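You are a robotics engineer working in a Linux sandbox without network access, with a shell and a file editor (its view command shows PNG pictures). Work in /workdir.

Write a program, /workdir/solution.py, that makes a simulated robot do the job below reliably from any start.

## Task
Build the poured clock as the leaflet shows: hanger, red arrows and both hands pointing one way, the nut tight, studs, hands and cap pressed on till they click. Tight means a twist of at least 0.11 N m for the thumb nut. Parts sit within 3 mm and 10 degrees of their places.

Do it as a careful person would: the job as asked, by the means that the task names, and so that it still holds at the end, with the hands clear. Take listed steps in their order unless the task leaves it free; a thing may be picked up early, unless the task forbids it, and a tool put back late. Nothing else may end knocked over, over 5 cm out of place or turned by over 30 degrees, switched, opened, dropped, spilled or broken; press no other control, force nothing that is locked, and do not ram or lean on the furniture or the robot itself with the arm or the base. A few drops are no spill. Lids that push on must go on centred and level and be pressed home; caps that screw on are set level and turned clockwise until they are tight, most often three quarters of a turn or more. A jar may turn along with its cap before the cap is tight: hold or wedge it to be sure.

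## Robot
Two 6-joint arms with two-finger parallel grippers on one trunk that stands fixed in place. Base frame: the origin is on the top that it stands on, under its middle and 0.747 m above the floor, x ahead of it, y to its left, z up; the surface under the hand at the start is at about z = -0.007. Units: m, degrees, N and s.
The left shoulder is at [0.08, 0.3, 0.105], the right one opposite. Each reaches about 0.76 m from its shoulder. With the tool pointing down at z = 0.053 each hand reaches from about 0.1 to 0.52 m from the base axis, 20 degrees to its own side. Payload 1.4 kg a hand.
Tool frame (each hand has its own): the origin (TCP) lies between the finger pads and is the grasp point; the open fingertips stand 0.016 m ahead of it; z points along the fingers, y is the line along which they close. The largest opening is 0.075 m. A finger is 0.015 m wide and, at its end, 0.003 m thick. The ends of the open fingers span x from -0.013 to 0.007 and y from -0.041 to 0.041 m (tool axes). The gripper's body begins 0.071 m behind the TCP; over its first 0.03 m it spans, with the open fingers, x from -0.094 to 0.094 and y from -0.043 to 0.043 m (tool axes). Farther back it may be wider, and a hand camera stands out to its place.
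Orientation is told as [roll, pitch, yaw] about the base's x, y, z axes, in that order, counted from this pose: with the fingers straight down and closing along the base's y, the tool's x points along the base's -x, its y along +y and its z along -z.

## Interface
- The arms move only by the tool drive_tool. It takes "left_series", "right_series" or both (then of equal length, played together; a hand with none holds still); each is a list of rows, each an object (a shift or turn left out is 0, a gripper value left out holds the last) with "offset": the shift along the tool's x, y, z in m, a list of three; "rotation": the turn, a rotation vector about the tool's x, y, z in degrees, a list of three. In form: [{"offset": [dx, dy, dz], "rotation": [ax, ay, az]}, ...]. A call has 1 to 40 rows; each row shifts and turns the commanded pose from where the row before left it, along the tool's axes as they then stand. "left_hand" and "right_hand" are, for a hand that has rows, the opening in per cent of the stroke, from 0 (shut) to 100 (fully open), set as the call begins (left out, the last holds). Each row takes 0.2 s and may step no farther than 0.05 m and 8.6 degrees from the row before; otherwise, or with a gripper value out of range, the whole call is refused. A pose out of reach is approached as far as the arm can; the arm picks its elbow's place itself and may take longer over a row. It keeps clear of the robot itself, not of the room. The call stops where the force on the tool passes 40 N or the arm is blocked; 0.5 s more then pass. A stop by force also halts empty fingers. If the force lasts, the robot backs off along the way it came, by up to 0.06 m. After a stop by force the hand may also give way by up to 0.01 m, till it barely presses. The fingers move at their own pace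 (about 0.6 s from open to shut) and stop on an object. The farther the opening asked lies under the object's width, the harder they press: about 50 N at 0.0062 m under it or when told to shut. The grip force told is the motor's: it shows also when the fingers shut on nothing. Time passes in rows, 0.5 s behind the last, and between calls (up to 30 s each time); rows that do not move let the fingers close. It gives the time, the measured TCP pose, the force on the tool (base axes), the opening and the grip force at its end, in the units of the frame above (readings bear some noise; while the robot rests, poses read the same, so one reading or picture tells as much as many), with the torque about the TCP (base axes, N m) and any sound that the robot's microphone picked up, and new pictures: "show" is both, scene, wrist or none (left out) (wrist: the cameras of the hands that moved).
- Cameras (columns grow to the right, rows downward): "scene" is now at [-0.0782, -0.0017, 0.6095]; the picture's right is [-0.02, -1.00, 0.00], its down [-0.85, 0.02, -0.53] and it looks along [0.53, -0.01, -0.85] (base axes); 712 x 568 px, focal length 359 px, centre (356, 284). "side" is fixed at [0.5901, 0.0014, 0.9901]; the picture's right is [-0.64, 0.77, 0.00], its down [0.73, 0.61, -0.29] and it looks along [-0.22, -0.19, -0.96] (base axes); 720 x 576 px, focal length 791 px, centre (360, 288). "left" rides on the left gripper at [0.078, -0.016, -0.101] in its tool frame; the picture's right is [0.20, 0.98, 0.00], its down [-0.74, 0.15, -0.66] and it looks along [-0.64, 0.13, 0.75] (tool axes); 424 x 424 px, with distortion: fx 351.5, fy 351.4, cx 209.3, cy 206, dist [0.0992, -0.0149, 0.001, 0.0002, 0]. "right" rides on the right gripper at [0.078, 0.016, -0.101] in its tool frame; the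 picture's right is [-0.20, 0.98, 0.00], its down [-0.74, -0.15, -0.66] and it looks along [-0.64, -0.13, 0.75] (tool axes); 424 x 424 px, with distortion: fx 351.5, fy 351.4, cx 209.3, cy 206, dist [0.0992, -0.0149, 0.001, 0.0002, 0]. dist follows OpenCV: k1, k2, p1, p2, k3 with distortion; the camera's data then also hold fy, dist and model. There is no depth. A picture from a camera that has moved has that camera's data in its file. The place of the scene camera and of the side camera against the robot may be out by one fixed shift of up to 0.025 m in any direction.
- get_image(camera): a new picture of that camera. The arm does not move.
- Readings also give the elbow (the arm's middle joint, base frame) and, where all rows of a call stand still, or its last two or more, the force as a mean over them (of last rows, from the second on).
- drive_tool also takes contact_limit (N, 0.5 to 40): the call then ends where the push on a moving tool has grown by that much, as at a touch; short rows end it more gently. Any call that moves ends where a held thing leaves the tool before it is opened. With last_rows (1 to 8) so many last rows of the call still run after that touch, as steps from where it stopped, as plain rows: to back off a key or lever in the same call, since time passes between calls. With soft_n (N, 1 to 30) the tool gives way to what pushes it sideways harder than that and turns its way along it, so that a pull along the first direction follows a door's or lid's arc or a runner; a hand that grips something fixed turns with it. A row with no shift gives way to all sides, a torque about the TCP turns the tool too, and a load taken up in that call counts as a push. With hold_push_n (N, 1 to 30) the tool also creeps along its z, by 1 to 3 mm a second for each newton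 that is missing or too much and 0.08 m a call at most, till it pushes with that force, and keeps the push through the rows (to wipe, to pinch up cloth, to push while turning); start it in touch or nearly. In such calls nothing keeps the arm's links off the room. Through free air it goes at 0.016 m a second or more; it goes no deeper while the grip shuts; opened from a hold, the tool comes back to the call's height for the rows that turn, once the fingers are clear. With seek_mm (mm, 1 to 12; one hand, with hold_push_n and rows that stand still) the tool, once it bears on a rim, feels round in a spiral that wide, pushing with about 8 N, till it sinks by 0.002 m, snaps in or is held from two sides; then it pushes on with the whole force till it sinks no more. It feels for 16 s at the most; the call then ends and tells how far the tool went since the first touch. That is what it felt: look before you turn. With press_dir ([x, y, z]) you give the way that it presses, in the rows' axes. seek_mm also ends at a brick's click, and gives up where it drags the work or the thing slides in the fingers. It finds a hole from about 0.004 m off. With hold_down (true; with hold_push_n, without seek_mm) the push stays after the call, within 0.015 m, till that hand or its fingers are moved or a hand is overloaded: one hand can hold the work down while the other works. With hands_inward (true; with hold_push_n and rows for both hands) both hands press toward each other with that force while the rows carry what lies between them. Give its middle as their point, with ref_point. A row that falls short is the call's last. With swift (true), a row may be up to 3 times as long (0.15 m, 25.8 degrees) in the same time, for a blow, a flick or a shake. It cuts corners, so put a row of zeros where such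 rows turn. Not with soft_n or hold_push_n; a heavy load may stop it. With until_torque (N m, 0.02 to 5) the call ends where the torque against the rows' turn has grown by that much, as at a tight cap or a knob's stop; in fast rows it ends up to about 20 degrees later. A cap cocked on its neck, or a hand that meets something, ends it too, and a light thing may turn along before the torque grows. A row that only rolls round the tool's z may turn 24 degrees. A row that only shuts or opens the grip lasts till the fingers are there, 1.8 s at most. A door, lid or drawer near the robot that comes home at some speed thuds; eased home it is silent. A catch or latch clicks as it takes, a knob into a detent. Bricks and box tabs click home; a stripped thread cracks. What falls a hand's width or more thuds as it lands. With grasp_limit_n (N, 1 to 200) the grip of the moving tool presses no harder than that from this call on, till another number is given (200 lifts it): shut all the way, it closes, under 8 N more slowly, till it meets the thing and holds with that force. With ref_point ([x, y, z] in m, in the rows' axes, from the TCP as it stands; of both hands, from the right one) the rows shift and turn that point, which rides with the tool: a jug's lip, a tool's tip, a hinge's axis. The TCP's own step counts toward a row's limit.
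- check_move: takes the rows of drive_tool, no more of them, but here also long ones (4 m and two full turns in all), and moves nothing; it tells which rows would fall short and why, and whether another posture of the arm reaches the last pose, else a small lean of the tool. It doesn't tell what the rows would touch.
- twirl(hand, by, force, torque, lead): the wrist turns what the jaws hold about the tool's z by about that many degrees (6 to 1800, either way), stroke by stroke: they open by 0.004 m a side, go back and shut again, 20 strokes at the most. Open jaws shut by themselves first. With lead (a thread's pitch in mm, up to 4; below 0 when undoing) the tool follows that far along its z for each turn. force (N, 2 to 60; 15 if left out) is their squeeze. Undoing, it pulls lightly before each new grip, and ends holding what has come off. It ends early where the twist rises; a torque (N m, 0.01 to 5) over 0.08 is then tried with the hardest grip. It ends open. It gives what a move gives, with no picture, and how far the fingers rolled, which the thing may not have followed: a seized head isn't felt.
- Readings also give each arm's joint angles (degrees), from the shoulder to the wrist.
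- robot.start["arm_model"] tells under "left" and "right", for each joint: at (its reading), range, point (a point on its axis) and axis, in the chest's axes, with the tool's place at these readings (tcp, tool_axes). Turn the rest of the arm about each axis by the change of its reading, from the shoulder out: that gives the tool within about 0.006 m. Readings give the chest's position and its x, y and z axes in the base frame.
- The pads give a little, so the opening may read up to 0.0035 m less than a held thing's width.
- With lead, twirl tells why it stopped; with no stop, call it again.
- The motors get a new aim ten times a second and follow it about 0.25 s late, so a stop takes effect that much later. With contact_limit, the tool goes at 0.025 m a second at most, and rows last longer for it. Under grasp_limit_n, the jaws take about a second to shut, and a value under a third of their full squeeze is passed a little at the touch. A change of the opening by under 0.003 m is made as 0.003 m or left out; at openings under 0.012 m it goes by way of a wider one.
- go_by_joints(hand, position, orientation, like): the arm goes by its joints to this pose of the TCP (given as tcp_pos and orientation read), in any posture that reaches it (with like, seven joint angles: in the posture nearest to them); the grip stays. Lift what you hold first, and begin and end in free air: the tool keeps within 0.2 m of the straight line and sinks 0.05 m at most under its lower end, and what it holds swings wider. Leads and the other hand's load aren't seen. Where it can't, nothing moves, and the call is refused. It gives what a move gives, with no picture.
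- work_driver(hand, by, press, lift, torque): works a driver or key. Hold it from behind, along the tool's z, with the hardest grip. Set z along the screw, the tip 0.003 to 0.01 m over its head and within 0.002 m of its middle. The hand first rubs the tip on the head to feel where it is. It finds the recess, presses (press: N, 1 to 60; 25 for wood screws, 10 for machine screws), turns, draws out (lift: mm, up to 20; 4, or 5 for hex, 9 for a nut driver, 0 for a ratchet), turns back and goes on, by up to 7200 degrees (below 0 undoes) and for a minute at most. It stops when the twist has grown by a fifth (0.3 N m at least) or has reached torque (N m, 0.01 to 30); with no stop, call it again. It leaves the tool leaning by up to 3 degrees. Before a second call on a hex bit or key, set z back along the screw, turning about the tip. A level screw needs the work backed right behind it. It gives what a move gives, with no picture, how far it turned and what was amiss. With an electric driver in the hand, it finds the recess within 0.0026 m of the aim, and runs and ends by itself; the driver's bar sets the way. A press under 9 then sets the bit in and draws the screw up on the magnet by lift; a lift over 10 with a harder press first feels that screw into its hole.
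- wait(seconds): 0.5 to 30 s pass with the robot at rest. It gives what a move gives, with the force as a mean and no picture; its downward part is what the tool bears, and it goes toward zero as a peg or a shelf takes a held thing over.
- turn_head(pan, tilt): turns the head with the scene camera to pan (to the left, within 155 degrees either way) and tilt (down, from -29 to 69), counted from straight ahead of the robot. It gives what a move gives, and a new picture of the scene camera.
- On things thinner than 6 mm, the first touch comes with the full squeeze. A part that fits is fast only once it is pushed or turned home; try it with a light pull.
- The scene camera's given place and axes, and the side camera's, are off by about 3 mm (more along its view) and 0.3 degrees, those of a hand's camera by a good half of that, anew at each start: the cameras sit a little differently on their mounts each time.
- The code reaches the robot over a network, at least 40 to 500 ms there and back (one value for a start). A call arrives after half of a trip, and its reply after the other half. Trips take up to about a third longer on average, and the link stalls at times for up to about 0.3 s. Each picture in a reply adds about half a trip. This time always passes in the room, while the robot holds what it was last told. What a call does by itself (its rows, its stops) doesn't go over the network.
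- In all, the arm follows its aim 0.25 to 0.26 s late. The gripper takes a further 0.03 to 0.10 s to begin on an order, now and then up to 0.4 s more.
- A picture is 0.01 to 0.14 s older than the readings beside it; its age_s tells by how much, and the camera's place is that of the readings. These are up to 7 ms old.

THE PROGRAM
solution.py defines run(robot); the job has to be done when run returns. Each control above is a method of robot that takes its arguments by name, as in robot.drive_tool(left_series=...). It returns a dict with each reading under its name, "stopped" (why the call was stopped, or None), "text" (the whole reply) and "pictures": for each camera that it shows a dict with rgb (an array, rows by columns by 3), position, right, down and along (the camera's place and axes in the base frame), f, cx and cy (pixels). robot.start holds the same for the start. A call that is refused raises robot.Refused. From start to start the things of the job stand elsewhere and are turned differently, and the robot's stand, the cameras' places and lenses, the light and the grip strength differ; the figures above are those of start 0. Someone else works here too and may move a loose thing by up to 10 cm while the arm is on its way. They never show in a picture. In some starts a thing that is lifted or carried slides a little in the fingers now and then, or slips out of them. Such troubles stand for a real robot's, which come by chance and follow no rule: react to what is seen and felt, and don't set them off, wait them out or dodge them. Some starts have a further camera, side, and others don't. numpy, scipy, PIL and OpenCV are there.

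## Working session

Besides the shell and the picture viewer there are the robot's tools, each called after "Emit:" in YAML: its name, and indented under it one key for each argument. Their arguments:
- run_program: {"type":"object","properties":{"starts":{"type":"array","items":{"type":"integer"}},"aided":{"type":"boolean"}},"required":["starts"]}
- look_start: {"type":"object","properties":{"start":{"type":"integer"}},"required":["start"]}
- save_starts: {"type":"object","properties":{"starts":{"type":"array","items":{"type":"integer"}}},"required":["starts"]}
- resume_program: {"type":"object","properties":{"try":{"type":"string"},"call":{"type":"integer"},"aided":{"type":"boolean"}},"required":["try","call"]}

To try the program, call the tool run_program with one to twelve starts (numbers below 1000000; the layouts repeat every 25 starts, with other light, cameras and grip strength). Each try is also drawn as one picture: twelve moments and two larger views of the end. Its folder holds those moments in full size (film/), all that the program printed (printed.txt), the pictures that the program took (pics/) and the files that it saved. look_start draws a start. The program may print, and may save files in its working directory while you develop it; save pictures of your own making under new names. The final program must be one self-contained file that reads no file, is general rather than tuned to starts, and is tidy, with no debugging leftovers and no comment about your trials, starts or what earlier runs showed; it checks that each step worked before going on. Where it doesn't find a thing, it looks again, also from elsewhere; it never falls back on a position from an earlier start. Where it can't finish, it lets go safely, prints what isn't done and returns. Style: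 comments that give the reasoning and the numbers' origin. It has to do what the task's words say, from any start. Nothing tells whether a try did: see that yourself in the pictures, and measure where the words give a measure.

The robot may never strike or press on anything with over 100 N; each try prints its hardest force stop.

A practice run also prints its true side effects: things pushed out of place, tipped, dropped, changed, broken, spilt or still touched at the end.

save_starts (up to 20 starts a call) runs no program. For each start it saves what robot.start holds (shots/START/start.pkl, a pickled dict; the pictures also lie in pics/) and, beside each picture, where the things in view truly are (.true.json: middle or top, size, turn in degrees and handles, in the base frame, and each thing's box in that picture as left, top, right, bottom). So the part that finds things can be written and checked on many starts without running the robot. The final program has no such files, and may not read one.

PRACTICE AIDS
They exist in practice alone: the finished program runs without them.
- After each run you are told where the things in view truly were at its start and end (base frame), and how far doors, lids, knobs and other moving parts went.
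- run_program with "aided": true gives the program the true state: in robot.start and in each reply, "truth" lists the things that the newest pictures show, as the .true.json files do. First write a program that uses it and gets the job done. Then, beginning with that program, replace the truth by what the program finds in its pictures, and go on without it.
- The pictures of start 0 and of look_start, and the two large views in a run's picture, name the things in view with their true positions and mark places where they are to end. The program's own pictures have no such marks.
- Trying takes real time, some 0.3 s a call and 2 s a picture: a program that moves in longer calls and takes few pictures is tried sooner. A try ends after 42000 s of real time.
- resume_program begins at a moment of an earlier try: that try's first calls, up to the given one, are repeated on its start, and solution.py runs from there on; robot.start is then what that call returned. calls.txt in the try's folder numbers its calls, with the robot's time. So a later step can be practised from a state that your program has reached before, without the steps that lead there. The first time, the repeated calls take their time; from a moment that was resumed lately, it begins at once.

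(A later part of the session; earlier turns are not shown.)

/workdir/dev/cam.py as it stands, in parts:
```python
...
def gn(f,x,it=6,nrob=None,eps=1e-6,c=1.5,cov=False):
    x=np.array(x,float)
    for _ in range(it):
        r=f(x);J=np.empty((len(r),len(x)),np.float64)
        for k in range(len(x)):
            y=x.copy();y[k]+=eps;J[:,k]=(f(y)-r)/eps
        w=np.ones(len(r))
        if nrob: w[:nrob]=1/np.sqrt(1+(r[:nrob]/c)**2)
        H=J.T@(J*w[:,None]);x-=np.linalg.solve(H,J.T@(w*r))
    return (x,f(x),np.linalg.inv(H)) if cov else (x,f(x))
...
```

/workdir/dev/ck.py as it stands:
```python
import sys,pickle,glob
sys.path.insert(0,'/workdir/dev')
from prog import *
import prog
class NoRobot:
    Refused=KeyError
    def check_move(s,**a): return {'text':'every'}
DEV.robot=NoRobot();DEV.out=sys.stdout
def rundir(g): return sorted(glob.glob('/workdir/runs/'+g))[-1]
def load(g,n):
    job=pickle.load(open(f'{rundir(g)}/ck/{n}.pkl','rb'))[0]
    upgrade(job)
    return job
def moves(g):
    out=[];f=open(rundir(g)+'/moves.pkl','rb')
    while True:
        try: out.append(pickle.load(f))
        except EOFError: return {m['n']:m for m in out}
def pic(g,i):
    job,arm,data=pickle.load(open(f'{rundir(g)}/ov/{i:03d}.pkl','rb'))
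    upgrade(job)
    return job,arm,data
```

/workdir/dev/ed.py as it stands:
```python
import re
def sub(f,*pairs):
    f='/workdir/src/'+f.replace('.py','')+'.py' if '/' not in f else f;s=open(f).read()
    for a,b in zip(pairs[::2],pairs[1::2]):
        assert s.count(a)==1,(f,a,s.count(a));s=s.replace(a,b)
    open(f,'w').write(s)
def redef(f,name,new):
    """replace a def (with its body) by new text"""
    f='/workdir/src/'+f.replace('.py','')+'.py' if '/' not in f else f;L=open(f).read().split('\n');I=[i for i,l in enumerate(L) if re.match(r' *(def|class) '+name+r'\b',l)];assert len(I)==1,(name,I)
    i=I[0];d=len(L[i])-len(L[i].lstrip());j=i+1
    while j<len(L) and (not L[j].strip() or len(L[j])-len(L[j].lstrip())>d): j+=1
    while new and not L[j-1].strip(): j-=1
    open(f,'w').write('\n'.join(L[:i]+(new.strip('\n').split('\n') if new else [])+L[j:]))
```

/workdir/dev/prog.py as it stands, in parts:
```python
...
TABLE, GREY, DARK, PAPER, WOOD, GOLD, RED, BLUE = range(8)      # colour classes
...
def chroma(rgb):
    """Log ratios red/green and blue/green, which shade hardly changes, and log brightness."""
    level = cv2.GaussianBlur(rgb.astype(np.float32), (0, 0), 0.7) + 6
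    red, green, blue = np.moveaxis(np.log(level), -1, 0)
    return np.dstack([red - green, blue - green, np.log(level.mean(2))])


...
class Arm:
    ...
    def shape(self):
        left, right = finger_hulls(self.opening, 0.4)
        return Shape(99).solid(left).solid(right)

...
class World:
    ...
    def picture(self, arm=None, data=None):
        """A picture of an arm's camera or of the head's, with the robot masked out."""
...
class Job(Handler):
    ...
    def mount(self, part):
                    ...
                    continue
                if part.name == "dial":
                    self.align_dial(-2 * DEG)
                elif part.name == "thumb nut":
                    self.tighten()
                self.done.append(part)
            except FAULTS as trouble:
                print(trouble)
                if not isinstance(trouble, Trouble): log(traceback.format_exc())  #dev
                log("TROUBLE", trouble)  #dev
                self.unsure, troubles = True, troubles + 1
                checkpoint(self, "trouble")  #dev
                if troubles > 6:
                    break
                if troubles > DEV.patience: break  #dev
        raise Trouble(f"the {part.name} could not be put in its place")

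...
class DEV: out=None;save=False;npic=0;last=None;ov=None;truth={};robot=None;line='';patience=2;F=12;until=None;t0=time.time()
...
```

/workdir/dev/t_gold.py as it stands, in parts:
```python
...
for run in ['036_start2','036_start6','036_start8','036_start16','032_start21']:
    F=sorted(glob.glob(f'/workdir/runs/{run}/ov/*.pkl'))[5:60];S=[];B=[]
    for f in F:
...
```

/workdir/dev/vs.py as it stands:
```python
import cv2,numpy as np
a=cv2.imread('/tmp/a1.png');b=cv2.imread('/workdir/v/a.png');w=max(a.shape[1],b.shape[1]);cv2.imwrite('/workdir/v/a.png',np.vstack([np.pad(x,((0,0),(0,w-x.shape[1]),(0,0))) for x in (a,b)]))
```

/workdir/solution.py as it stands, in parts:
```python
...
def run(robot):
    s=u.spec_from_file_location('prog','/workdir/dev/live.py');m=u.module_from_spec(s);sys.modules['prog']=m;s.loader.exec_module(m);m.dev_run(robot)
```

Emit:
run_program:
  starts: [0,11,15,20,5,19]
  aided: true

```text
start 0: the program ran to its end; ended at 1168 s after 664 calls; force stops 0; side effects: none; picture: runs/049_start0/film.png
truly, at the start (base frame, m): clock holder middle [0.371, 0.011, 0.01], turned -53.0 degrees; clock movement middle [0.315, -0.196, 0.022], turned -53.0 degrees; steel hanger middle [0.57, -0.124, 0.012], turned -48.0 degrees; rubber washer middle [0.467, -0.217, 0.013], turned -138.0 degrees; poured dial middle [0.213, -0.055, 0.031], turned -116.0 degrees; steel washer middle [0.5, -0.254, 0.012], turned -138.0 degrees; thumb nut middle [0.534, -0.291, 0.015], turned -138.0 degrees; hour stud middle [0.638, -0.319, 0.0], turned 139.0 degrees; hour stud middle [0.446, -0.341, 0.0], turned 168.0 degrees; hour stud middle [0.555, -0.325, 0.008], turned 13.0 degrees; hour stud middle [0.401, -0.176, 0.0], turned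 38.0 degrees; hour hand middle [0.627, -0.16, 0.015], turned 132.0 degrees; minute hand middle [0.65, -0.207, 0.015], turned 132.0 degrees; red cap middle [0.269, -0.144, -0.001], turned -133.0 degrees; parts board middle [0.57, -0.205, 0.006], turned -48.0 degrees; leaflet middle [0.591, 0.107, 0.126], turned -43.0 degrees
truly, at the end (base frame, m): clock holder middle [0.371, 0.011, 0.01], turned -53.0 degrees; clock movement middle [0.361, 0.003, 0.034], turned -54.0 degrees; steel hanger middle [0.381, 0.015, 0.023], turned -58.0 degrees; rubber washer middle [0.362, 0.002, 0.025], turned -114.0 degrees; poured dial middle [0.361, 0.002, 0.029], turned -55.0 degrees; steel washer middle [0.361, 0.002, 0.032], turned -126.0 degrees; thumb nut middle [0.361, 0.003, 0.037], turned -101.0 degrees; hour stud middle [0.312, -0.032, 0.034], turned -176.0 degrees; hour stud middle [0.41, 0.037, 0.034], turned -138.0 degrees; hour stud middle [0.326, 0.051, 0.034], turned 67.0 degrees; hour stud middle [0.396, -0.047, 0.034], turned 53.0 degrees; hour hand middle [0.374, 0.012, 0.047], turned -54.0 degrees; minute hand middle [0.387, 0.019, 0.054], turned -57.0 degrees; red cap middle [0.361, 0.003, 0.063], turned -17.0 degrees
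The clock is built.

start 11: the program ran to its end; ended at 972 s after 728 calls; force stops 0; side effects: none; picture: runs/049_start11/film.png
truly, at the start (base frame, m): clock holder middle [0.383, 0.171, 0.01], turned -8.0 degrees; clock movement middle [0.212, 0.19, 0.022], turned 83.0 degrees; steel hanger middle [0.455, -0.069, 0.013], turned -94.0 degrees; rubber washer middle [0.316, -0.058, 0.013], turned 176.0 degrees; poured dial middle [0.346, 0.355, 0.031], turned -152.0 degrees; steel washer middle [0.312, -0.108, 0.013], turned 176.0 degrees; thumb nut middle [0.308, -0.158, 0.016], turned 176.0 degrees; hour stud middle [0.482, -0.26, 0.001], turned -77.0 degrees; hour stud middle [0.252, -0.191, 0.001], turned 128.0 degrees; hour stud middle [0.233, 0.076, 0.001], turned 81.0 degrees; hour stud middle [0.21, 0.032, 0.001], turned -116.0 degrees; hour hand middle [0.467, -0.135, 0.015], turned 86.0 degrees; minute hand middle [0.45, -0.184, 0.015], turned 86.0 degrees; red cap middle [0.261, 0.0, 0.0], turned 72.0 degrees; parts board middle [0.396, -0.125, 0.006], turned -94.0 degrees; leaflet middle [0.65, 0.022, 0.127], turned -87.0 degrees
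truly, at the end (base frame, m): clock holder middle [0.383, 0.171, 0.01], turned -8.0 degrees; clock movement middle [0.381, 0.159, 0.034], turned -8.0 degrees; steel hanger middle [0.385, 0.182, 0.023], turned -10.0 degrees; rubber washer middle [0.381, 0.159, 0.026], turned -144.0 degrees; poured dial middle [0.381, 0.159, 0.029], turned -6.0 degrees; steel washer middle [0.381, 0.159, 0.033], turned -148.0 degrees; thumb nut middle [0.381, 0.159, 0.038], turned -155.0 degrees; hour stud middle [0.439, -0.34, 0.001], turned 72.0 degrees; hour stud middle [0.375, 0.099, 0.034], turned 122.0 degrees; hour stud middle [0.387, 0.219, 0.034], turned 115.0 degrees; hour stud middle [0.321, 0.165, 0.034], turned -81.0 degrees; hour hand middle [0.467, -0.135, 0.015], turned 86.0 degrees; minute hand middle [0.45, -0.184, 0.015], turned 86.0 degrees; red cap middle [0.261, 0.0, 0.0], turned 72.0 degrees; wooden puck middle [0.346, 0.355, 0.011], turned 168.0 degrees
there is no clear way for the right arm
there is no clear way for the right arm
the stud is not seen where it should be
Stopping: the stud could not be put in its place.
Not done: stud, hour hand, minute hand, cap

start 15: the program ran to its end; ended at 1058 s after 735 calls; force stops 0; side effects: none; picture: runs/049_start15/film.png
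truly, at the start (base frame, m): clock holder middle [0.455, -0.176, 0.015], turned -131.0 degrees; clock movement middle [0.313, -0.241, 0.027], turned -136.0 degrees; steel hanger middle [0.608, -0.267, 0.017], turned -38.0 degrees; rubber washer middle [0.522, -0.377, 0.018], turned -128.0 degrees; poured dial middle [0.26, 0.018, 0.036], turned -64.0 degrees; steel washer middle [0.562, -0.408, 0.017], turned -128.0 degrees; thumb nut middle [0.601, -0.438, 0.021], turned -128.0 degrees; hour stud middle [0.752, -0.44, 0.005], turned -51.0 degrees; hour stud middle [0.625, -0.486, 0.013], turned 173.0 degrees; hour stud middle [0.738, -0.355, 0.005], turned -109.0 degrees; hour hand middle [0.67, -0.293, 0.02], turned 142.0 degrees; minute hand middle [0.701, -0.335, 0.02], turned 142.0 degrees; red cap middle [0.187, -0.229, 0.005], turned -34.0 degrees; parts board middle [0.622, -0.347, 0.011], turned -38.0 degrees; wooden puck middle [0.26, 0.018, 0.016], turned -104.0 degrees; leaflet middle [0.641, -0.028, 0.131], turned -39.0 degrees
truly, at the end (base frame, m): clock holder middle [0.455, -0.176, 0.015], turned -131.0 degrees; clock movement middle [0.446, -0.168, 0.039], turned -131.0 degrees; steel hanger middle [0.463, -0.184, 0.028], turned -136.0 degrees; rubber washer middle [0.445, -0.167, 0.03], turned -103.0 degrees; poured dial middle [0.445, -0.168, 0.034], turned -135.0 degrees; steel washer middle [0.446, -0.167, 0.037], turned -101.0 degrees; thumb nut middle [0.446, -0.168, 0.042], turned -104.0 degrees; hour stud middle [0.763, -0.424, 0.005], turned 7.0 degrees; hour stud middle [0.403, -0.211, 0.039], turned -151.0 degrees; hour stud middle [0.738, -0.355, 0.005], turned -109.0 degrees; hour hand middle [0.67, -0.293, 0.02], turned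 142.0 degrees; minute hand middle [0.701, -0.335, 0.02], turned 142.0 degrees; red cap middle [0.238, -0.256, 0.005], turned -33.0 degrees
the fingers did not close on the stud
the stud is nowhere to be seen
the stud is nowhere to be seen
Stopping: the stud could not be put in its place.
Not done: stud, stud, stud, hour hand, minute hand, cap

start 20: the program ran to its end; ended at 1418 s after 1144 calls; force stops 0; side effects: none; picture: runs/049_start20/film.png
truly, at the start (base frame, m): clock holder middle [0.496, -0.216, 0.015], turned -40.0 degrees; clock movement middle [0.148, -0.194, 0.027], turned 162.0 degrees; steel hanger middle [0.615, -0.357, 0.017], turned -44.0 degrees; rubber washer middle [0.518, -0.457, 0.018], turned -134.0 degrees; poured dial middle [0.3, -0.035, 0.036], turned -72.0 degrees; steel washer middle [0.554, -0.492, 0.018], turned -134.0 degrees; thumb nut middle [0.59, -0.527, 0.021], turned -134.0 degrees; hour stud middle [0.66, -0.251, 0.006], turned -15.0 degrees; hour stud middle [0.361, -0.185, 0.006], turned -158.0 degrees; hour stud middle [0.731, -0.499, 0.006], turned -61.0 degrees; hour stud middle [0.647, -0.299, 0.006], turned 136.0 degrees; hour hand middle [0.674, -0.39, 0.02], turned 136.0 degrees; minute hand middle [0.7, -0.435, 0.02], turned 136.0 degrees; red cap middle [0.293, -0.258, 0.005], turned 109.0 degrees; wooden puck middle [0.3, -0.035, 0.016], turned -112.0 degrees; leaflet middle [0.578, 0.024, 0.131], turned -43.0 degrees
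truly, at the end (base frame, m): clock holder middle [0.496, -0.216, 0.015], turned -40.0 degrees; clock movement middle [0.488, -0.226, 0.039], turned -40.0 degrees; steel hanger middle [0.504, -0.209, 0.028], turned -45.0 degrees; rubber washer middle [0.487, -0.225, 0.03], turned -108.0 degrees; poured dial middle [0.487, -0.226, 0.034], turned -43.0 degrees; steel washer middle [0.487, -0.225, 0.038], turned -108.0 degrees; thumb nut middle [0.488, -0.226, 0.042], turned -123.0 degrees; hour stud middle [0.531, -0.267, 0.039], turned -48.0 degrees; hour stud middle [0.446, -0.269, 0.039], turned -171.0 degrees; hour stud middle [0.731, -0.499, 0.006], turned -61.0 degrees; hour stud middle [0.443, -0.185, 0.039], turned 134.0 degrees; hour hand middle [0.674, -0.39, 0.02], turned 136.0 degrees; minute hand middle [0.7, -0.434, 0.02], turned 136.0 degrees; red cap middle [0.293, -0.258, 0.005], turned 109.0 degrees
list index out of range
the stud is nowhere to be seen
the stud is nowhere to be seen
the stud is nowhere to be seen
Stopping: the stud could not be put in its place.
Not done: stud, hour hand, minute hand, cap

start 5: the program ran to its end; ended at 1309 s after 828 calls; force stops 0; side effects: none; picture: runs/049_start5/film.png
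truly, at the start (base frame, m): clock holder middle [0.343, 0.05, 0.008], turned 71.0 degrees; clock movement middle [0.141, 0.056, 0.02], turned -71.0 degrees; steel hanger middle [0.37, -0.14, 0.01], turned -80.0 degrees; rubber washer middle [0.233, -0.164, 0.011], turned -170.0 degrees; poured dial middle [0.355, 0.321, 0.029], turned -172.0 degrees; steel washer middle [0.242, -0.213, 0.011], turned -170.0 degrees; thumb nut middle [0.251, -0.263, 0.014], turned -170.0 degrees; hour stud middle [0.333, -0.221, 0.006], turned -79.0 degrees; hour stud middle [0.119, 0.138, -0.001], turned 83.0 degrees; hour stud middle [0.114, -0.037, -0.001], turned -140.0 degrees; hour stud middle [0.132, -0.107, -0.001], turned -28.0 degrees; hour hand middle [0.399, -0.201, 0.013], turned 100.0 degrees; minute hand middle [0.394, -0.252, 0.013], turned 100.0 degrees; red cap middle [0.061, -0.057, -0.002], turned 136.0 degrees; wooden puck middle [0.355, 0.321, 0.009], turned 148.0 degrees; parts board middle [0.328, -0.208, 0.004], turned -80.0 degrees
truly, at the end (base frame, m): clock holder middle [0.343, 0.05, 0.008], turned 71.0 degrees; clock movement middle [0.355, 0.046, 0.032], turned 71.0 degrees; steel hanger middle [0.333, 0.054, 0.021], turned 70.0 degrees; rubber washer middle [0.355, 0.045, 0.023], turned -156.0 degrees; poured dial middle [0.354, 0.045, 0.027], turned 74.0 degrees; steel washer middle [0.354, 0.046, 0.031], turned -137.0 degrees; thumb nut middle [0.355, 0.046, 0.035], turned -123.0 degrees; hour stud middle [0.162, 0.056, -0.002], turned -119.0 degrees; hour stud middle [0.37, 0.103, 0.032], turned 108.0 degrees; hour stud middle [0.296, 0.061, 0.032], turned -105.0 degrees; hour stud middle [0.338, -0.012, 0.032], turned -53.0 degrees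; hour hand middle [0.399, -0.201, 0.013], turned 100.0 degrees; minute hand middle [0.394, -0.252, 0.013], turned 100.0 degrees; red cap middle [0.061, -0.057, -0.002], turned 136.0 degrees; wooden puck middle [0.354, 0.321, 0.009], turned 147.0 degrees; parts board middle [0.328, -0.208, 0.004], turned -80.0 degrees
the stud is not seen where it should be
the stud is not seen where it should be
the stud is not seen where it should be
Stopping: the stud could not be put in its place.
Not done: stud, hour hand, minute hand, cap

start 19: the program ran to its end; ended at 1082 s after 1292 calls; force stops 0; side effects: none; picture: runs/049_start19/film.png
truly, at the start (base frame, m): clock holder middle [0.317, 0.087, 0.014], turned 91.0 degrees; clock movement middle [0.119, 0.063, 0.026], turned 37.0 degrees; steel hanger middle [0.365, -0.125, 0.016], turned -80.0 degrees; rubber washer middle [0.228, -0.148, 0.017], turned -170.0 degrees; poured dial middle [0.28, 0.299, 0.035], turned -110.0 degrees; steel washer middle [0.236, -0.197, 0.016], turned -170.0 degrees; thumb nut middle [0.245, -0.246, 0.019], turned -170.0 degrees; hour stud middle [0.318, -0.171, 0.012], turned 156.0 degrees; hour stud middle [0.165, -0.02, 0.004], turned 99.0 degrees; hour stud middle [0.173, -0.119, 0.004], turned 9.0 degrees; hour stud middle [0.48, -0.233, 0.004], turned -128.0 degrees; hour hand middle [0.393, -0.186, 0.018], turned 100.0 degrees; minute hand middle [0.388, -0.237, 0.018], turned 100.0 degrees; red cap middle [0.119, 0.356, 0.003], turned 112.0 degrees; wooden puck middle [0.28, 0.299, 0.015], turned -150.0 degrees; parts board middle [0.322, -0.193, 0.01], turned -80.0 degrees
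truly, at the end (base frame, m): clock holder middle [0.317, 0.087, 0.014], turned 91.0 degrees; clock movement middle [0.33, 0.087, 0.038], turned 93.0 degrees; steel hanger middle [0.306, 0.085, 0.027], turned 94.0 degrees; rubber washer middle [0.33, 0.087, 0.029], turned -140.0 degrees; poured dial middle [0.33, 0.087, 0.033], turned 91.0 degrees; steel washer middle [0.33, 0.087, 0.036], turned -142.0 degrees; thumb nut middle [0.33, 0.087, 0.041], turned -126.0 degrees; hour stud middle [0.331, 0.027, 0.037], turned -163.0 degrees; hour stud middle [0.27, 0.086, 0.037], turned 131.0 degrees; hour stud middle [0.329, 0.147, 0.037], turned 50.0 degrees; hour stud middle [0.39, 0.088, 0.037], turned -87.0 degrees; hour hand middle [0.314, 0.087, 0.051], turned 93.0 degrees; minute hand middle [0.3, 0.086, 0.058], turned 93.0 degrees; red cap middle [0.119, 0.356, 0.003], turned 112.0 degrees; wooden puck middle [0.282, 0.297, 0.015], turned -149.0 degrees; parts board middle [0.322, -0.193, 0.01], turned -80.0 degrees
the left arm stopped: left hand out of reach, approached as far as the arm can
no hand can take the cap
no hand can take the cap
Stopping: the cap could not be put in its place.
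Not done: cap
```

```bash
cd /workdir/dev; last(){ n=$(grep "== put" ../runs/$1/log.txt | tail -1 | grep -o "call [0-9]*"); ./G $1 "put.*$n" '' $2 $3; }; last 049_start11 t | cut -c1-150 | uniq | head -24; echo; last 049_start15 t | grep -v route| cut -c1-150 | head -14; echo; last 049_start20 t | grep -v route | cut -c1-150 | head -24; echo;  last 049_start5 t | cut -c1-150 | head -30
```

```text
== put stud call 649 real 1180s
route arch 1 crowding 0.4 rows 12.9
stud [439 -340 1] yaw 72 tilt 180 | est [450.7 -345.7 -1.3] yaw 0 tilt 0
plan stud right lean 46 way 35 tip 0 cost 2.7 pick 0.8 1 stations
route arch 1 crowding 459.2 rows 24
route arch 1 crowding 3.6 rows 12.1
route arch 1 crowding 248.6 rows 12
TROUBLE there is no clear way for the right arm
== trouble call 666 real 1187s
route arch 1 crowding 2.2 rows 18.8
plan stud right lean 42 way 31 tip 0 cost 2.7 pick 0.8 1 stations
route arch 1 crowding 132.6 rows 3.3
route arch 1 crowding 2.2 rows 18.8
route arch 1 crowding 208.4 rows 12.3
TROUBLE there is no clear way for the right arm
== trouble call 692 real 1200s
route arch 1 crowding 1.9 rows 18.8
plan stud right lean 40 way 28 tip 0 cost 3 pick 0.8 1 stations
route arch 1 crowding 1 rows 1.9
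TROUBLE the stud is not seen where it should be
== trouble call 715 real 1210s
Traceback (most recent call last):
File "/workdir/dev/live.py", line 2462, in build
self.mount(part)

== put stud call 499 real 999s
plan stud right lean 46 way 31 tip 8 cost 15.9 pick 14.5 3 stations
TROUBLE the fingers did not close on the stud
== trouble call 514 real 1011s
TROUBLE the stud is nowhere to be seen
== trouble call 631 real 1100s
TROUBLE the stud is nowhere to be seen
== trouble call 727 real 1163s
Traceback (most recent call last):
File "/workdir/dev/live.py", line 2462, in build
self.mount(part)
~~~~~~~~~~^^^^^^
File "/workdir/dev/live.py", line 2437, in mount
raise Trouble(f"the {part.name} could not be put in its place")

== put stud call 786 real 1287s
check left hand would fall short: row 5 (row 5: joint 4 at its end (1 is at the shoulder); short
check left hand would fall short: row 5 (row 5: joint 4 at its end (1 is at the shoulder); short
check left hand would fall short: row 5 (row 5: joint 4 at its end (1 is at the shoulder); short
check left hand would fall short: row 5 (row 5: joint 4 at its end (1 is at the shoulder); short
check left hand would fall short: row 5 (row 5: joint 4 at its end (1 is at the shoulder); short
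check left hand would fall short: row 5 (row 5: joint 4 at its end (1 is at the shoulder); short
check left hand would fall short: row 5 (row 5: joint 4 at its end (1 is at the shoulder); short
check left hand would fall short: row 5 (row 5: joint 4 at its end (1 is at the shoulder); short
check left hand would fall short: row 5 (row 5: joint 4 at its end (1 is at the shoulder); short
TROUBLE the stud is nowhere to be seen
== trouble call 922 real 1389s
check left hand would fall short: row 5 (row 5: joint 4 at its end (1 is at the shoulder); short
TROUBLE the stud is nowhere to be seen
== trouble call 1032 real 1460s
check left hand would fall short: row 5 (row 5: joint 4 at its end (1 is at the shoulder); short
TROUBLE the stud is nowhere to be seen
== trouble call 1136 real 1531s
Traceback (most recent call last):
File "/workdir/dev/live.py", line 2462, in build
self.mount(part)
~~~~~~~~~~^^^^^^
File "/workdir/dev/live.py", line 2437, in mount
raise Trouble(f"the {part.name} could not be put in its place")

== put stud call 768 real 1375s
stud [162 56 -2] yaw -119 tilt 92 | est [161 57.1 -1.7] yaw 150.5 tilt 90
plan stud left lean 48 way 18 tip 0 cost 5.2 pick 0.7 1 stations
TROUBLE the stud is not seen where it should be
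== trouble call 778 real 1383s
stud [162 56 -2] yaw -119 tilt 92 | est [161.2 57.7 -1.7] yaw 151.6 tilt 90
plan stud left lean 48 way 18 tip 0 cost 8.2 pick 0.7 1 stations
TROUBLE the stud is not seen where it should be
== trouble call 800 real 1400s
stud [162 56 -2] yaw -119 tilt 92 | est [162.6 58.3 -1.7] yaw 150.3 tilt 90
plan stud left lean 48 way 18 tip 0 cost 11.2 pick 0.7 1 stations
TROUBLE the stud is not seen where it should be
== trouble call 822 real 1417s
Traceback (most recent call last):
File "/workdir/dev/live.py", line 2462, in build
self.mount(part)
~~~~~~~~~~^^^^^^
File "/workdir/dev/live.py", line 2437, in mount
raise Trouble(f"the {part.name} could not be put in its place")
prog.Trouble: the stud could not be put in its place

end 828 calls 232 pictures real 1420s
```

```bash
cd /workdir/dev; ./E <<'X'
from ed import *
sub('k_job','''            log(traceback.format_exc())  #dev
            print(f"Stop''','''            if not isinstance(trouble, Trouble): log(traceback.format_exc())  #dev
            print(f"Stop''')
X
grep -B8 "^IndexError" ../runs/049_start20/log.txt | cut -c1-150| tail -7; ./G 049_start11 'call 649' 'call 715' p stu | grep "^p" | sed 's/stud//g' | cut -c1-110 | head -30; ./G 049_start5 'call 768' 'call 778' p stu | grep "^p"| sed 's/stud//g'| cut -c1-100;  ./G 049_start15 'call 499' 'c524' cpm stu | sed 's/stud//g'| cut -c1-120 | head -24; grep specks ../runs/049_start20/log.txt | sed 's/np.float64//g; s/array//g; s/  */ /g' | cut -c1-500
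```

```text
  File "/workdir/dev/live.py", line 2086, in lower
    arm.follow([tool(height) for height in heights], False)
    ~~~~~~~~~~^^^^^^^^^^^^^^^^^^^^^^^^^^^^^^^^^^^^^^^^^^^^^
  File "/workdir/dev/live.py", line 1012, in follow
    self.drive(self.joints_at(np.array([*poses, poses[-1]]) @ twist(self.trim)), **options)
                                                ~~~~~^^^^
IndexError: list index out of range
p226:(42 .81 m1.7) !(53 .42 m1.8) !(57 .54 m2.1) !(61 .46 m2.1) !(51 .33 m2.3) !(55 .40 m3) !(52 .50 m2.5) !(5
plan  right lean 46 way 35 tip 0 cost 2.7 pick 0.8 1 stations
p227:(19 .95 m1.6)
p228:!(40 .68 m4.9) !(41 .54 m2.8)
p229:(43 .77 m4.9) !(41 .63 m2.8)
plan  right lean 42 way 31 tip 0 cost 2.7 pick 0.8 1 stations
p230:(19 .95 m1) (16 .88 m0.7)
p231:(40 .75 m3.5) !(38 .63 m2.1)
plan  right lean 40 way 28 tip 0 cost 3 pick 0.8 1 stations
p232:!(52 .62 m4.1) !(50 .48 m2.3)
p223:!(41 .49 m0.8) !(52 .42 m0.9) !(49 .30 m1.8) !(56 .54 m0.8) !(54 .48 m0.6) (48 .75 m2.9) (52 .7
plan  left lean 48 way 18 tip 0 cost 5.2 pick 0.7 1 stations
p224:!(42 .64 m1.2) !(41 .66 m0.6) (19 1.00 m0.5)
== put  call 499 real 999s
plan  right lean 46 way 31 tip 8 cost 15.9 pick 14.5 3 stations
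c500 r 15r at [747.8 -440.9 50.7] lag [-2.2 -1.9 -4.1] F [-3 0 1] op 30.8 
p166:(54 .98 m1)
c502 r 3r at [746.1 -439.4 20.3] lag [-0.5 -2.6 9.2] F [3 -0 -0] op 22.7 
p167:!(51 .75 m1.3) (52 .83 m1.3)
c504 r 2r at [746.4 -440.7 18.1] lag [-0.9 -1.7 4] F [4 -1 1] op 22.7
p168:(53 .74 m1) (52 .81 m1.1) miss [-0.4 0.4 1.3]
c506 r 2r at [745.6 -439 16.7] lag [-0.5 -3.5 5.6] F [-7 2 1] op 22.7
p169:(57 .79 m1.2) (56 .86 m0.8) (16 1.00 m4) miss [0.5 0.4 1.4]
c508 r 2r at [746.6 -441.9 23.4] lag [-0.4 -1.6 2] F [-3 0 -0] op 22.7
p170:(52 .85 m0.9) (53 .98 m0.7)* miss [-0.4 0.3 -4.9]
c510 r 2r at [747.2 -440.9 20.7] lag [-1.6 -1.4 -3.2] F [1 -1 0] op 22.7
p171:(53 .91 m0.7) (56 .95 m0.8) miss [-0.7 1.0 -2.7]
c512 r 2r at [745.7 -440.6 18.7] lag [-1.4 -1.2 -3.8] F [-2 0 0] op 22.7
p172:(52 .79 m0.9) (55 .91 m0.8) miss [0.8 0.9 -0.2]
c514 r 3r at [747.8 -441.9 25] lag [-2.6 0.1 -6.6] F [1 -0 0] op 0 {'grasp_limit_n': 200, 'right_hand': 0}
TROUBLE the fingers did not close on the 
== trouble call 514 real 1011s
c515 r 3r at [745.8 -441.2 17.5] lag [-0.6 -0.5 0.9] F [2 -1 -1] op 11.9 
c516 r 11r at [737.6 -441.1 70.7] lag [-0.3 0.5 8.9] F [-5 2 0] op 11.9
c517 r 16r at [401.5 -186.5 143.3] lag [-0.4 1.3 3.7] F [4 2 2] op 74.9 
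p173:(31 .97 m1)
c519 r 13r at [700.3 -405.4 52.4] lag [-1.5 -1 -2.7] F [7 -1 0] op 74.9 
specks [((3.1), 'stud', ([285., 40., 49.])), ((1.7), 'stud', ([232., -2., 49.])), ((2.3), 'cap', ([407., 87., 47.])), ((0.6), 'stud', ([ 645., -294., 7.])), ((0.5), 'stud', ([ 536., -398., 15.])), ((0.1), 'stud', ([ 655., -246., 7.])), ((0.7), 'stud', ([ 604., -311., 7.])), ((0.4), 'stud', ([ 561., -357., 7.])), ((0.2), 'stud', ([ 357., -183., 7.])), ((1.0), 'stud', ([ 297., -100., 49.])), ((1.2), 'stud', ([308., -37., 49.])), ((2.3), 'stud', ([233., -1., 49.])), ((0.3), 'cap', ([ 288., -256., 7
```

```bash
cd /workdir/dev; cat > mo.py <<'X'
"""mo.py cols size RUN:id[:cx,cy,half] ..."""
import sys,cv2,numpy as np,glob
cols,size=int(sys.argv[1]),int(sys.argv[2]);ims=[];run=None
for a in sys.argv[3:]:
    p=a.split(':');run=p[0] or run;im=cv2.imread(sorted(glob.glob(f'/workdir/runs/{run}'))[-1]+f'/ov/{int(p[1]):03d}.jpg')
    if len(p)>2: x,y,h=[2*int(v) for v in p[2].split(',')];im=im[max(0,y-h):y+h,max(0,x-h):x+h]
    im=cv2.resize(im,(size,size),interpolation=cv2.INTER_AREA if im.shape[0]>size else cv2.INTER_CUBIC);cv2.putText(im,run[9:]+':'+p[1],(3,14),0,.5,(0,255,255));ims.append(im)
ims+=[0*ims[0]]*(-len(ims)%cols)
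cv2.imwrite('/workdir/v/a.png',np.vstack([np.hstack(ims[i:i+cols]) for i in range(0,len(ims),cols)]))
X
./E mo.py 4 330 049_start11:225 :226 :229 :232 049_start5:223 :224 049_start15:172 :174
```

```text
(no output)
```

View /workdir/v/a.png

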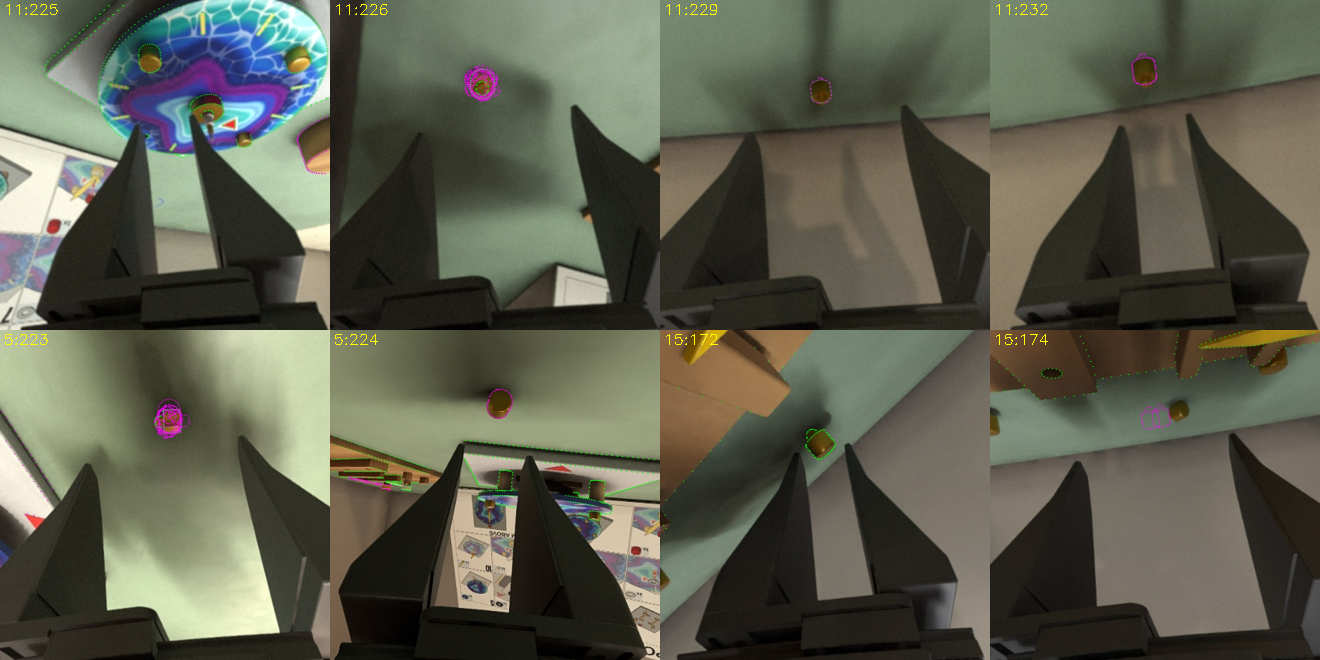

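```bash
cd /workdir/src; sed -n 1,245p d_vision.py; sed -n 1,102p b_shapes.py | grep -n "def lathe" -A52 | cut -d- -f2- | head -64
```

```text
# ------------------------------------------------------------------ pictures

def ramp(value, zero, one):
    return np.clip((value - zero) / (one - zero), 0, 1)


def chroma(rgb):
    """Log ratios red/green and blue/green, which shade hardly changes, and log brightness."""
    level = cv2.GaussianBlur(rgb.astype(np.float32), (0, 0), 0.7) + 6
    red, green, blue = np.moveaxis(np.log(level), -1, 0)
    return np.dstack([red - green, blue - green, np.log(level.mean(2))])


def table_colour(rgb):
    """The green top is the reference that takes out a camera's colour cast. A cast trades
    red for blue, so the sum of both ratios still tells green from grey."""
    pixels = chroma(rgb)[::3, ::3].reshape(-1, 3)
    red, blue, light = pixels.T
    green = (abs(red + blue + 0.29) < 0.13) & (abs(red - blue) < 0.55) & (light > 4.2)
    return np.median(pixels[green], 0) if green.mean() > 0.06 else None


class Picture:
    def __init__(self, data, camera, reference):
        self.rgb, self.camera = data["rgb"], camera
        self.size = np.array(self.rgb.shape[1::-1])
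        self.focal = np.array([data["f"], data.get("fy", data["f"])])
        self.centre = np.array([data["cx"], data["cy"]])
        self.lens = np.array(data.get("dist", np.zeros(5)), float)
        self.clear = np.ones(self.rgb.shape[:2], np.uint8)      # 0 where the robot is in the way
        # The square root evens out the grain; colour counts half as much again as brightness.
        root = np.sqrt(self.rgb.astype(np.float32) + 4)
        self.tone = 1.5 * root - 0.5 * root.mean(2, keepdims=True)
        self.layers = {0: np.dstack([*self.classes(reference), *self.edge_field()])}

    def classes(self, reference):
        """Membership of each colour class; the limits lie midway between the kit's colours."""
        red, blue, light = np.moveaxis(chroma(self.rgb) - np.float32(reference), -1, 0)
        neutral = np.hypot(red - 0.12, blue - 0.15)
        paling = 0 if isinstance(self.camera.parent, Arm) else 0.14     # of a stud seen from afar
        return [ramp(np.hypot(red, blue), 0.12, 0.06),
                ramp(neutral, 0.11, 0.05) * ramp(light, -0.55, -0.25),
                ramp(neutral, 0.2, 0.12) * ramp(light, -0.25, -0.55),
                ramp(np.hypot(red - 0.13, blue - 0.07), 0.12, 0.06) * ramp(light, -0.45, -0.1),
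                ramp(red - blue, 0.35, 0.5) * ramp(red, 0.8, 0.6) * ramp(blue, -0.65, -0.45),
                ramp(paling - blue - 0.5 * red, 0.29, 0.44) * ramp(red + paling, 0.89, 0.74),
                ramp(red, 0.5, 0.8) * ramp(blue, -0.35, -0.15) * ramp(red - blue, 0.2, 0.45),
                ramp(np.maximum(blue - 0.05, -red), 0.18, 0.35)]

    def edge_field(self):
        """Thin edges as vectors of twice their angle: blurred, lines stay and texture cancels."""
        smooth = cv2.GaussianBlur(self.tone, (0, 0), 0.9)
        dx, dy = cv2.Sobel(smooth, -1, 1, 0) / 8, cv2.Sobel(smooth, -1, 0, 1) / 8
        cosine, sine = (dx * dx - dy * dy).sum(2), 2 * (dx * dy).sum(2)
        power = np.hypot(cosine, sine) + 1e-9
        strength = np.sqrt(power)
        weight = ramp(strength, 0.06, 0.25) * ramp(
            strength / cv2.dilate(strength, np.ones((3, 3))), 0.6, 1.0) / power
        return cosine * weight, sine * weight

    def patches(self, thing):
        """Centres and areas of the patches that have the thing's colour."""
        member = self.layers[0][..., int(thing.shape.spots[0, 3])] * self.clear
        _, labels, _, centres = cv2.connectedComponentsWithStats(
            cv2.morphologyEx(np.uint8(member > 0.3), cv2.MORPH_CLOSE, np.ones((3, 3))))
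        areas = np.bincount(labels.ravel(), member.ravel())
        keep = np.flatnonzero(areas[1:] > 1.5) + 1
        return centres[keep], areas[keep]

    def project(self, points):
        """Pixels of points in camera axes; those behind it land far outside."""
        flat = points[..., :2] / np.maximum(points[..., 2:], 1e-3)
        r2 = np.minimum((flat ** 2).sum(-1, keepdims=True), 2)
        k1, k2, p1, p2, _ = self.lens
        skew = np.clip(2 * flat @ [[p2], [p1]], -0.1, 0.1)
        return (flat * (1 + k1 * r2 + k2 * r2 ** 2 + skew) + r2 * [p2, p1]) * self.focal + self.centre

    def on_level(self, pixels, z):
        """Where the pixels' rays meet a level plane, in base axes."""
        flat = cv2.undistortPoints(((pixels - self.centre) / self.focal)[:, None], np.eye(3),
                                   self.lens)[:, 0]
        pose = self.camera.pose
        rays = np.c_[flat, np.ones(len(flat))] @ pose[:3, :3].T
        return pose[:3, 3] + rays * ((z - pose[2, 3]) / np.minimum(rays[:, 2:], -1e-3))

    def shows(self, pixels, masked=True):
        inside = ((pixels > 3) & (pixels < self.size - 4)).all(-1)
        if not masked:
            return inside
        cell = np.where(inside[..., None], pixels + 0.5, 0).astype(int)
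        return inside & (self.clear[cell[..., 1], cell[..., 0]] > 0)

    def sample(self, pixels, layer, blur):
        """Values of the colour classes (0 to 7) or of the edge field (8, 9), blurred."""
        if blur not in self.layers:
            full = self.layers[0] * self.clear[..., None]
            small = full if blur < 3 else cv2.blur(full, (3, 3))[::2, ::2]
            self.layers[blur] = cv2.GaussianBlur(small, (0, 0), blur if blur < 3 else blur / 2)
        inside = self.shows(pixels, False)
        cell = np.where(inside[..., None], pixels / (1 if blur < 3 else 2) + 0.5, 0).astype(int)
        return self.layers[blur][cell[..., 1], cell[..., 0], layer] * inside

    def along_edge(self, pixels, normals, blur):
        """How much edge there is at the pixels that runs across the normals."""
        nx, ny = normals.T
        return (self.sample(pixels, 8, blur) * (nx * nx - ny * ny)
                + self.sample(pixels, 9, blur) * 2 * nx * ny)

    def colour_match(self, poses, spots, blur):
        pixels = self.project(apply(poses, spots[:, :3]))
        return self.sample(pixels, spots[:, 3].astype(int), blur) @ spots[:, 4]

    def cover(self, thing):
        """How much more of the thing's silhouette has its colour than has not, in mm squared."""
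        pose, inside = thing.within(self.camera), np.zeros_like(self.clear)
        for _, corners in thing.shape.solids:
            self.fill(inside, apply(pose, corners), 1)
        member = self.layers[0][inside & self.clear > 0, int(thing.shape.spots[0, 3])]
        return (2 * member - 1).sum() * ((pose @ [*thing.shape.middle, 1])[Z] / self.focal[0]) ** 2

    def fill(self, mask, corners, value):
        """Paints a convex solid, given in camera axes, into the mask."""
        pixels = np.clip(self.project(corners), -3000, 3000).round().astype(np.int32)
        cv2.fillConvexPoly(mask, cv2.convexHull(pixels), value)

    def nearest_edges(self, pixels, normals, reach):
        """For each pixel the offset along its normal to a near, strong edge, and its strength."""
        steps = np.arange(-reach - 1.5, reach + 1.6, 0.5)
        line = pixels[:, None] + steps[:, None] * normals[:, None]
        tone = sum(cv2.remap(self.tone, np.float32(line + k * normals[:, None, ::-1] * [-1, 1]),
                             None, cv2.INTER_CUBIC, borderMode=cv2.BORDER_REPLICATE)
                   for k in (-1, 0, 1))
        # The square root would draw an edge to its dark side, so it is undone to locate one.
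        contrast, slope = (norm(t[:, 3:-1] - t[:, 1:-3] + (t[:, 4:] - t[:, :-4]) / 2, axis=2) / 6
                           for t in (tone, tone ** 2))
        before, here, after = slope[:, :-2], slope[:, 1:-1], slope[:, 2:]
        contrast, steps = contrast[:, 1:-1], steps[3:-3]
        peak = (here >= before) & (here > after) & (contrast > 0.2)
        merit = peak * np.minimum(contrast, 1.5) * np.exp(-0.5 * (steps / (0.6 * reach)) ** 2)
        best = np.arange(len(pixels)), merit.argmax(1)
        curve = np.minimum(before[best] - 2 * here[best] + after[best], -1e-6)
        offset = steps[best[1]] + peak[best] * 0.25 * (before[best] - after[best]) / curve
        return offset, np.minimum(contrast[best], 1) * peak[best]


def hidden(points, eye, blockers):
    """Which points (base axes) are hidden from the eye by (shape, pose) pairs."""
    out = np.zeros(len(points), bool)
    rays = points - eye
    rays /= norm(rays, axis=1, keepdims=True)
    for shape, pose in blockers:
        size = norm(shape.corners, axis=1).max()
        near = np.flatnonzero(norm(np.cross(rays, pose[:3, 3] - eye), axis=1) < size)
        ends = apply(inv(pose), np.r_[points[near], [eye]])
        for planes, _ in shape.solids if len(near) else []:
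            height = ends @ planes[:, :3].T + planes[:, 3] + 0.15
            start, end = height[:-1], height[-1]
            cut = start / (start - end + 1e-9)
            enter = np.where(start > 0, np.where(end > 0, 9, cut), 0).max(1)
            leave = np.where(end > 0, np.where(start > 0, -9, cut), 1).min(1)
            out[near] |= enter < leave
    return out


class Outline:
    """The edge points and colour spots of a thing that a picture should show."""

    def __init__(self, picture, thing, blockers):
        self.picture, self.thing = picture, thing
        pose, eye = thing.pose, picture.camera.pose[:3, 3]
        # A held thing lies partly before the fingers, so their mask won't do for it.
        masked = thing.parent is not picture.camera.parent
        blockers = [(other.shape, place) for other, place in blockers.items()
                    if other is not thing or len(thing.shape.solids) > 1]
        if not masked and thing.shape.solids:
            blockers.append((thing.parent.shape, thing.parent.pose))
        edges = thing.shape.edges
        sight = apply(inv(pose), eye[None]) - edges[:, :3]
        left, right = (sight * edges[:, 6:9]).sum(1) > 0, (sight * edges[:, 9:12]).sum(1) > 0
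        plain = (sight * (edges[:, 6:9] + edges[:, 9:12])).sum(1) > 0.7 * norm(sight, axis=1)
        edges = edges[(left ^ right) | (plain & (edges[:, 12] > 0))]    # not at a grazing angle
        pixels = picture.project(apply(thing.within(picture.camera), edges[:, :3]))
        # Points closer than 2.5 pixels would tell the same.
        keep = np.unique(np.floor(pixels / 2.5) @ [1, 1e4], return_index=True)[1]
        total = len(keep)
        keep = keep[picture.shows(pixels[keep], masked)]
        self.edges = edges[keep][~hidden(apply(pose, edges[keep, :3]), eye, blockers)]
        self.share = len(self.edges) / max(total, 1)
        spots = thing.shape.spots[:None if len(self.edges) else 0]
        self.spots = spots[~hidden(apply(pose, spots[:, :3]), eye, blockers)]

    def trace(self, pose):
        """Pixels and normals of the edge points, and the pixels' slopes for the thing's twist."""
        points, project = self.edges[:, :3], self.picture.project
        pixels = project(apply(pose, points))
        along = project(apply(pose, points + 0.01 * self.edges[:, 3:6])) - pixels
        normals = along[:, ::-1] * [1, -1] / (norm(along, axis=1, keepdims=True) + 1e-12)
        slopes = (project(apply(pose @ twist(1e-5 * np.eye(6)), points)) - pixels) / 1e-5
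        return pixels, normals, np.moveaxis(slopes, 0, -1)

    def colour_share(self):
        """How well the spots in view have their colours; a half if there are none."""
        pose = self.thing.within(self.picture.camera)
        spots = self.spots[self.picture.shows(self.picture.project(apply(pose, self.spots[:, :3])))]
        return ((self.picture.colour_match(pose, spots, 0) + 0.05)
                / (np.maximum(spots[:, 4], 0).sum() + 0.1))


def rough_fit(outline, riders, random, span):
    """Where the doubt spans several pixels, tries poses drawn from it against ever less
    blurred edges and colours, within some span (mm and degrees). What rides on the thing
    helps. Gives the change of the mean."""
    picture, thing = outline.picture, outline.thing
    pose, slopes = thing.seen_from(picture.camera)
    cov = slopes @ thing.belief.cov @ slopes.T + np.diag(doubt(0.01, 0.01, 0.01, 0.01) ** 2)
    root = np.linalg.cholesky(inv(inv(cov) + np.diag(doubt(span, 99, 99, span) ** -2)))
    flow = outline.trace(pose)[2].reshape(-1, 6) @ root / np.sqrt(len(outline.edges))
    _, sizes, modes = np.linalg.svd(flow, full_matrices=False)
    if sizes[0] < 1.2:
        return 0
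    modes = modes @ root.T
    points, normals, spots = [], [], []
    parts = [outline] + [rider for rider in riders if len(rider.edges)]
    for part in parts:
        local = part.thing.within(thing)
        points.append(apply(local, part.edges[:, :3]))
        normals.append(part.trace(pose @ local)[1])
        spots.append(np.c_[apply(local, part.spots[:, :3]), part.spots[:, 3:]])
    points, normals, spots = (np.concatenate(a) for a in (points, normals, spots))
    some = random.permutation(len(points))[:160]
    count = int(np.clip(40 * np.prod(np.hypot(1, sizes / 6)), 300, 2500))
    draws = random.normal(0, 1.3, (count, 6))
    draws[0] = 0
    for blur in (7, 4, 4, 2, 2, 1)[0 if sizes[0] > 12 else 2 if sizes[0] > 4 else 3:]:
        poses = pose @ twist(draws @ modes)
        pixels = picture.project(apply(poses, points[some]))
        merit = (picture.along_edge(pixels, normals[some], blur).mean(1) * (1 + 1.2 * blur)
                 + picture.colour_match(poses, spots, blur) / (1 + len(parts))
                 - 0.004 * (draws ** 2).sum(1))
        best = draws[np.argsort(-merit)[:count // 30]]
        nudge = random.normal(0, 1, (count // 2, 6)) / np.hypot(1.5, sizes / (0.5 * blur))
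        draws = np.r_[best, np.resize(best, nudge.shape) + nudge]
    return thing.belief.cov @ slopes.T @ inv(cov) @ (best[0] @ modes)


87:    def lathe(self, profile):
        return self.loft([(circle(diameter), z, False) for diameter, z in profile])

    def colour(self, kind, points, z, weight=1.0):
        points = at_height(np.reshape(points, (-1, 2)), z)
        rest = np.tile([kind, weight / len(points)], (len(points), 1))
        self.spots = np.r_[self.spots, np.c_[points, rest]]
        return self

    def arrow(self, half_width, base, tip, z, weight):
        outline = np.array([[-half_width, base], [half_width, base], [0, tip]])
        return self.mark(outline, z).colour(RED, 0.3 * outline + 0.7 * outline.mean(0), z, weight)


# All sizes below were measured by fitting these shapes to close pictures of the kit.
# Each thing's origin is under its axis, and its arrow or tip points along +y.
```

```bash
cd /workdir/dev; cat > z1.py <<'X'
from ck import *
DEV.out=None
rows=[]
for run,i,u in [('049_start11',226,(195,108)),('049_start11',229,(206,117)),('049_start11',232,(198,92)),('049_start5',223,(217,116)),('049_start5',224,(217,93)),('049_start15',174,(242,104)),('048_start15',207,(208,146)),('048_start15',186,(207,146))]:
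    job,arm,data=pic(run,i);P=job.picture(arm,data);x,y=u;h=30;c=lambda a:cv2.resize(a[y-h:y+h,x-h:x+h],(180,180),interpolation=cv2.INTER_CUBIC)
    rgb=c(P.rgb[...,::-1]).astype(float);rgb=np.clip(rgb*230/np.percentile(rgb,99),0,255)
    ch=chroma(P.rgb);g=-ch[...,1]+.5*ch[...,0]
    rows.append(np.vstack([rgb,np.dstack([c(P.layers[0][...,GOLD])*255]*3),np.dstack([c(g)*170+20]*3)]))
cv2.imwrite('/workdir/v/a.png',np.clip(np.hstack(rows),0,255))
X
./E z1.py
```

```text
[ WARN:0@0.557] global loadsave.cpp:1063 imwrite_ Unsupported depth image for selected encoder is fallbacked to CV_8U.
```

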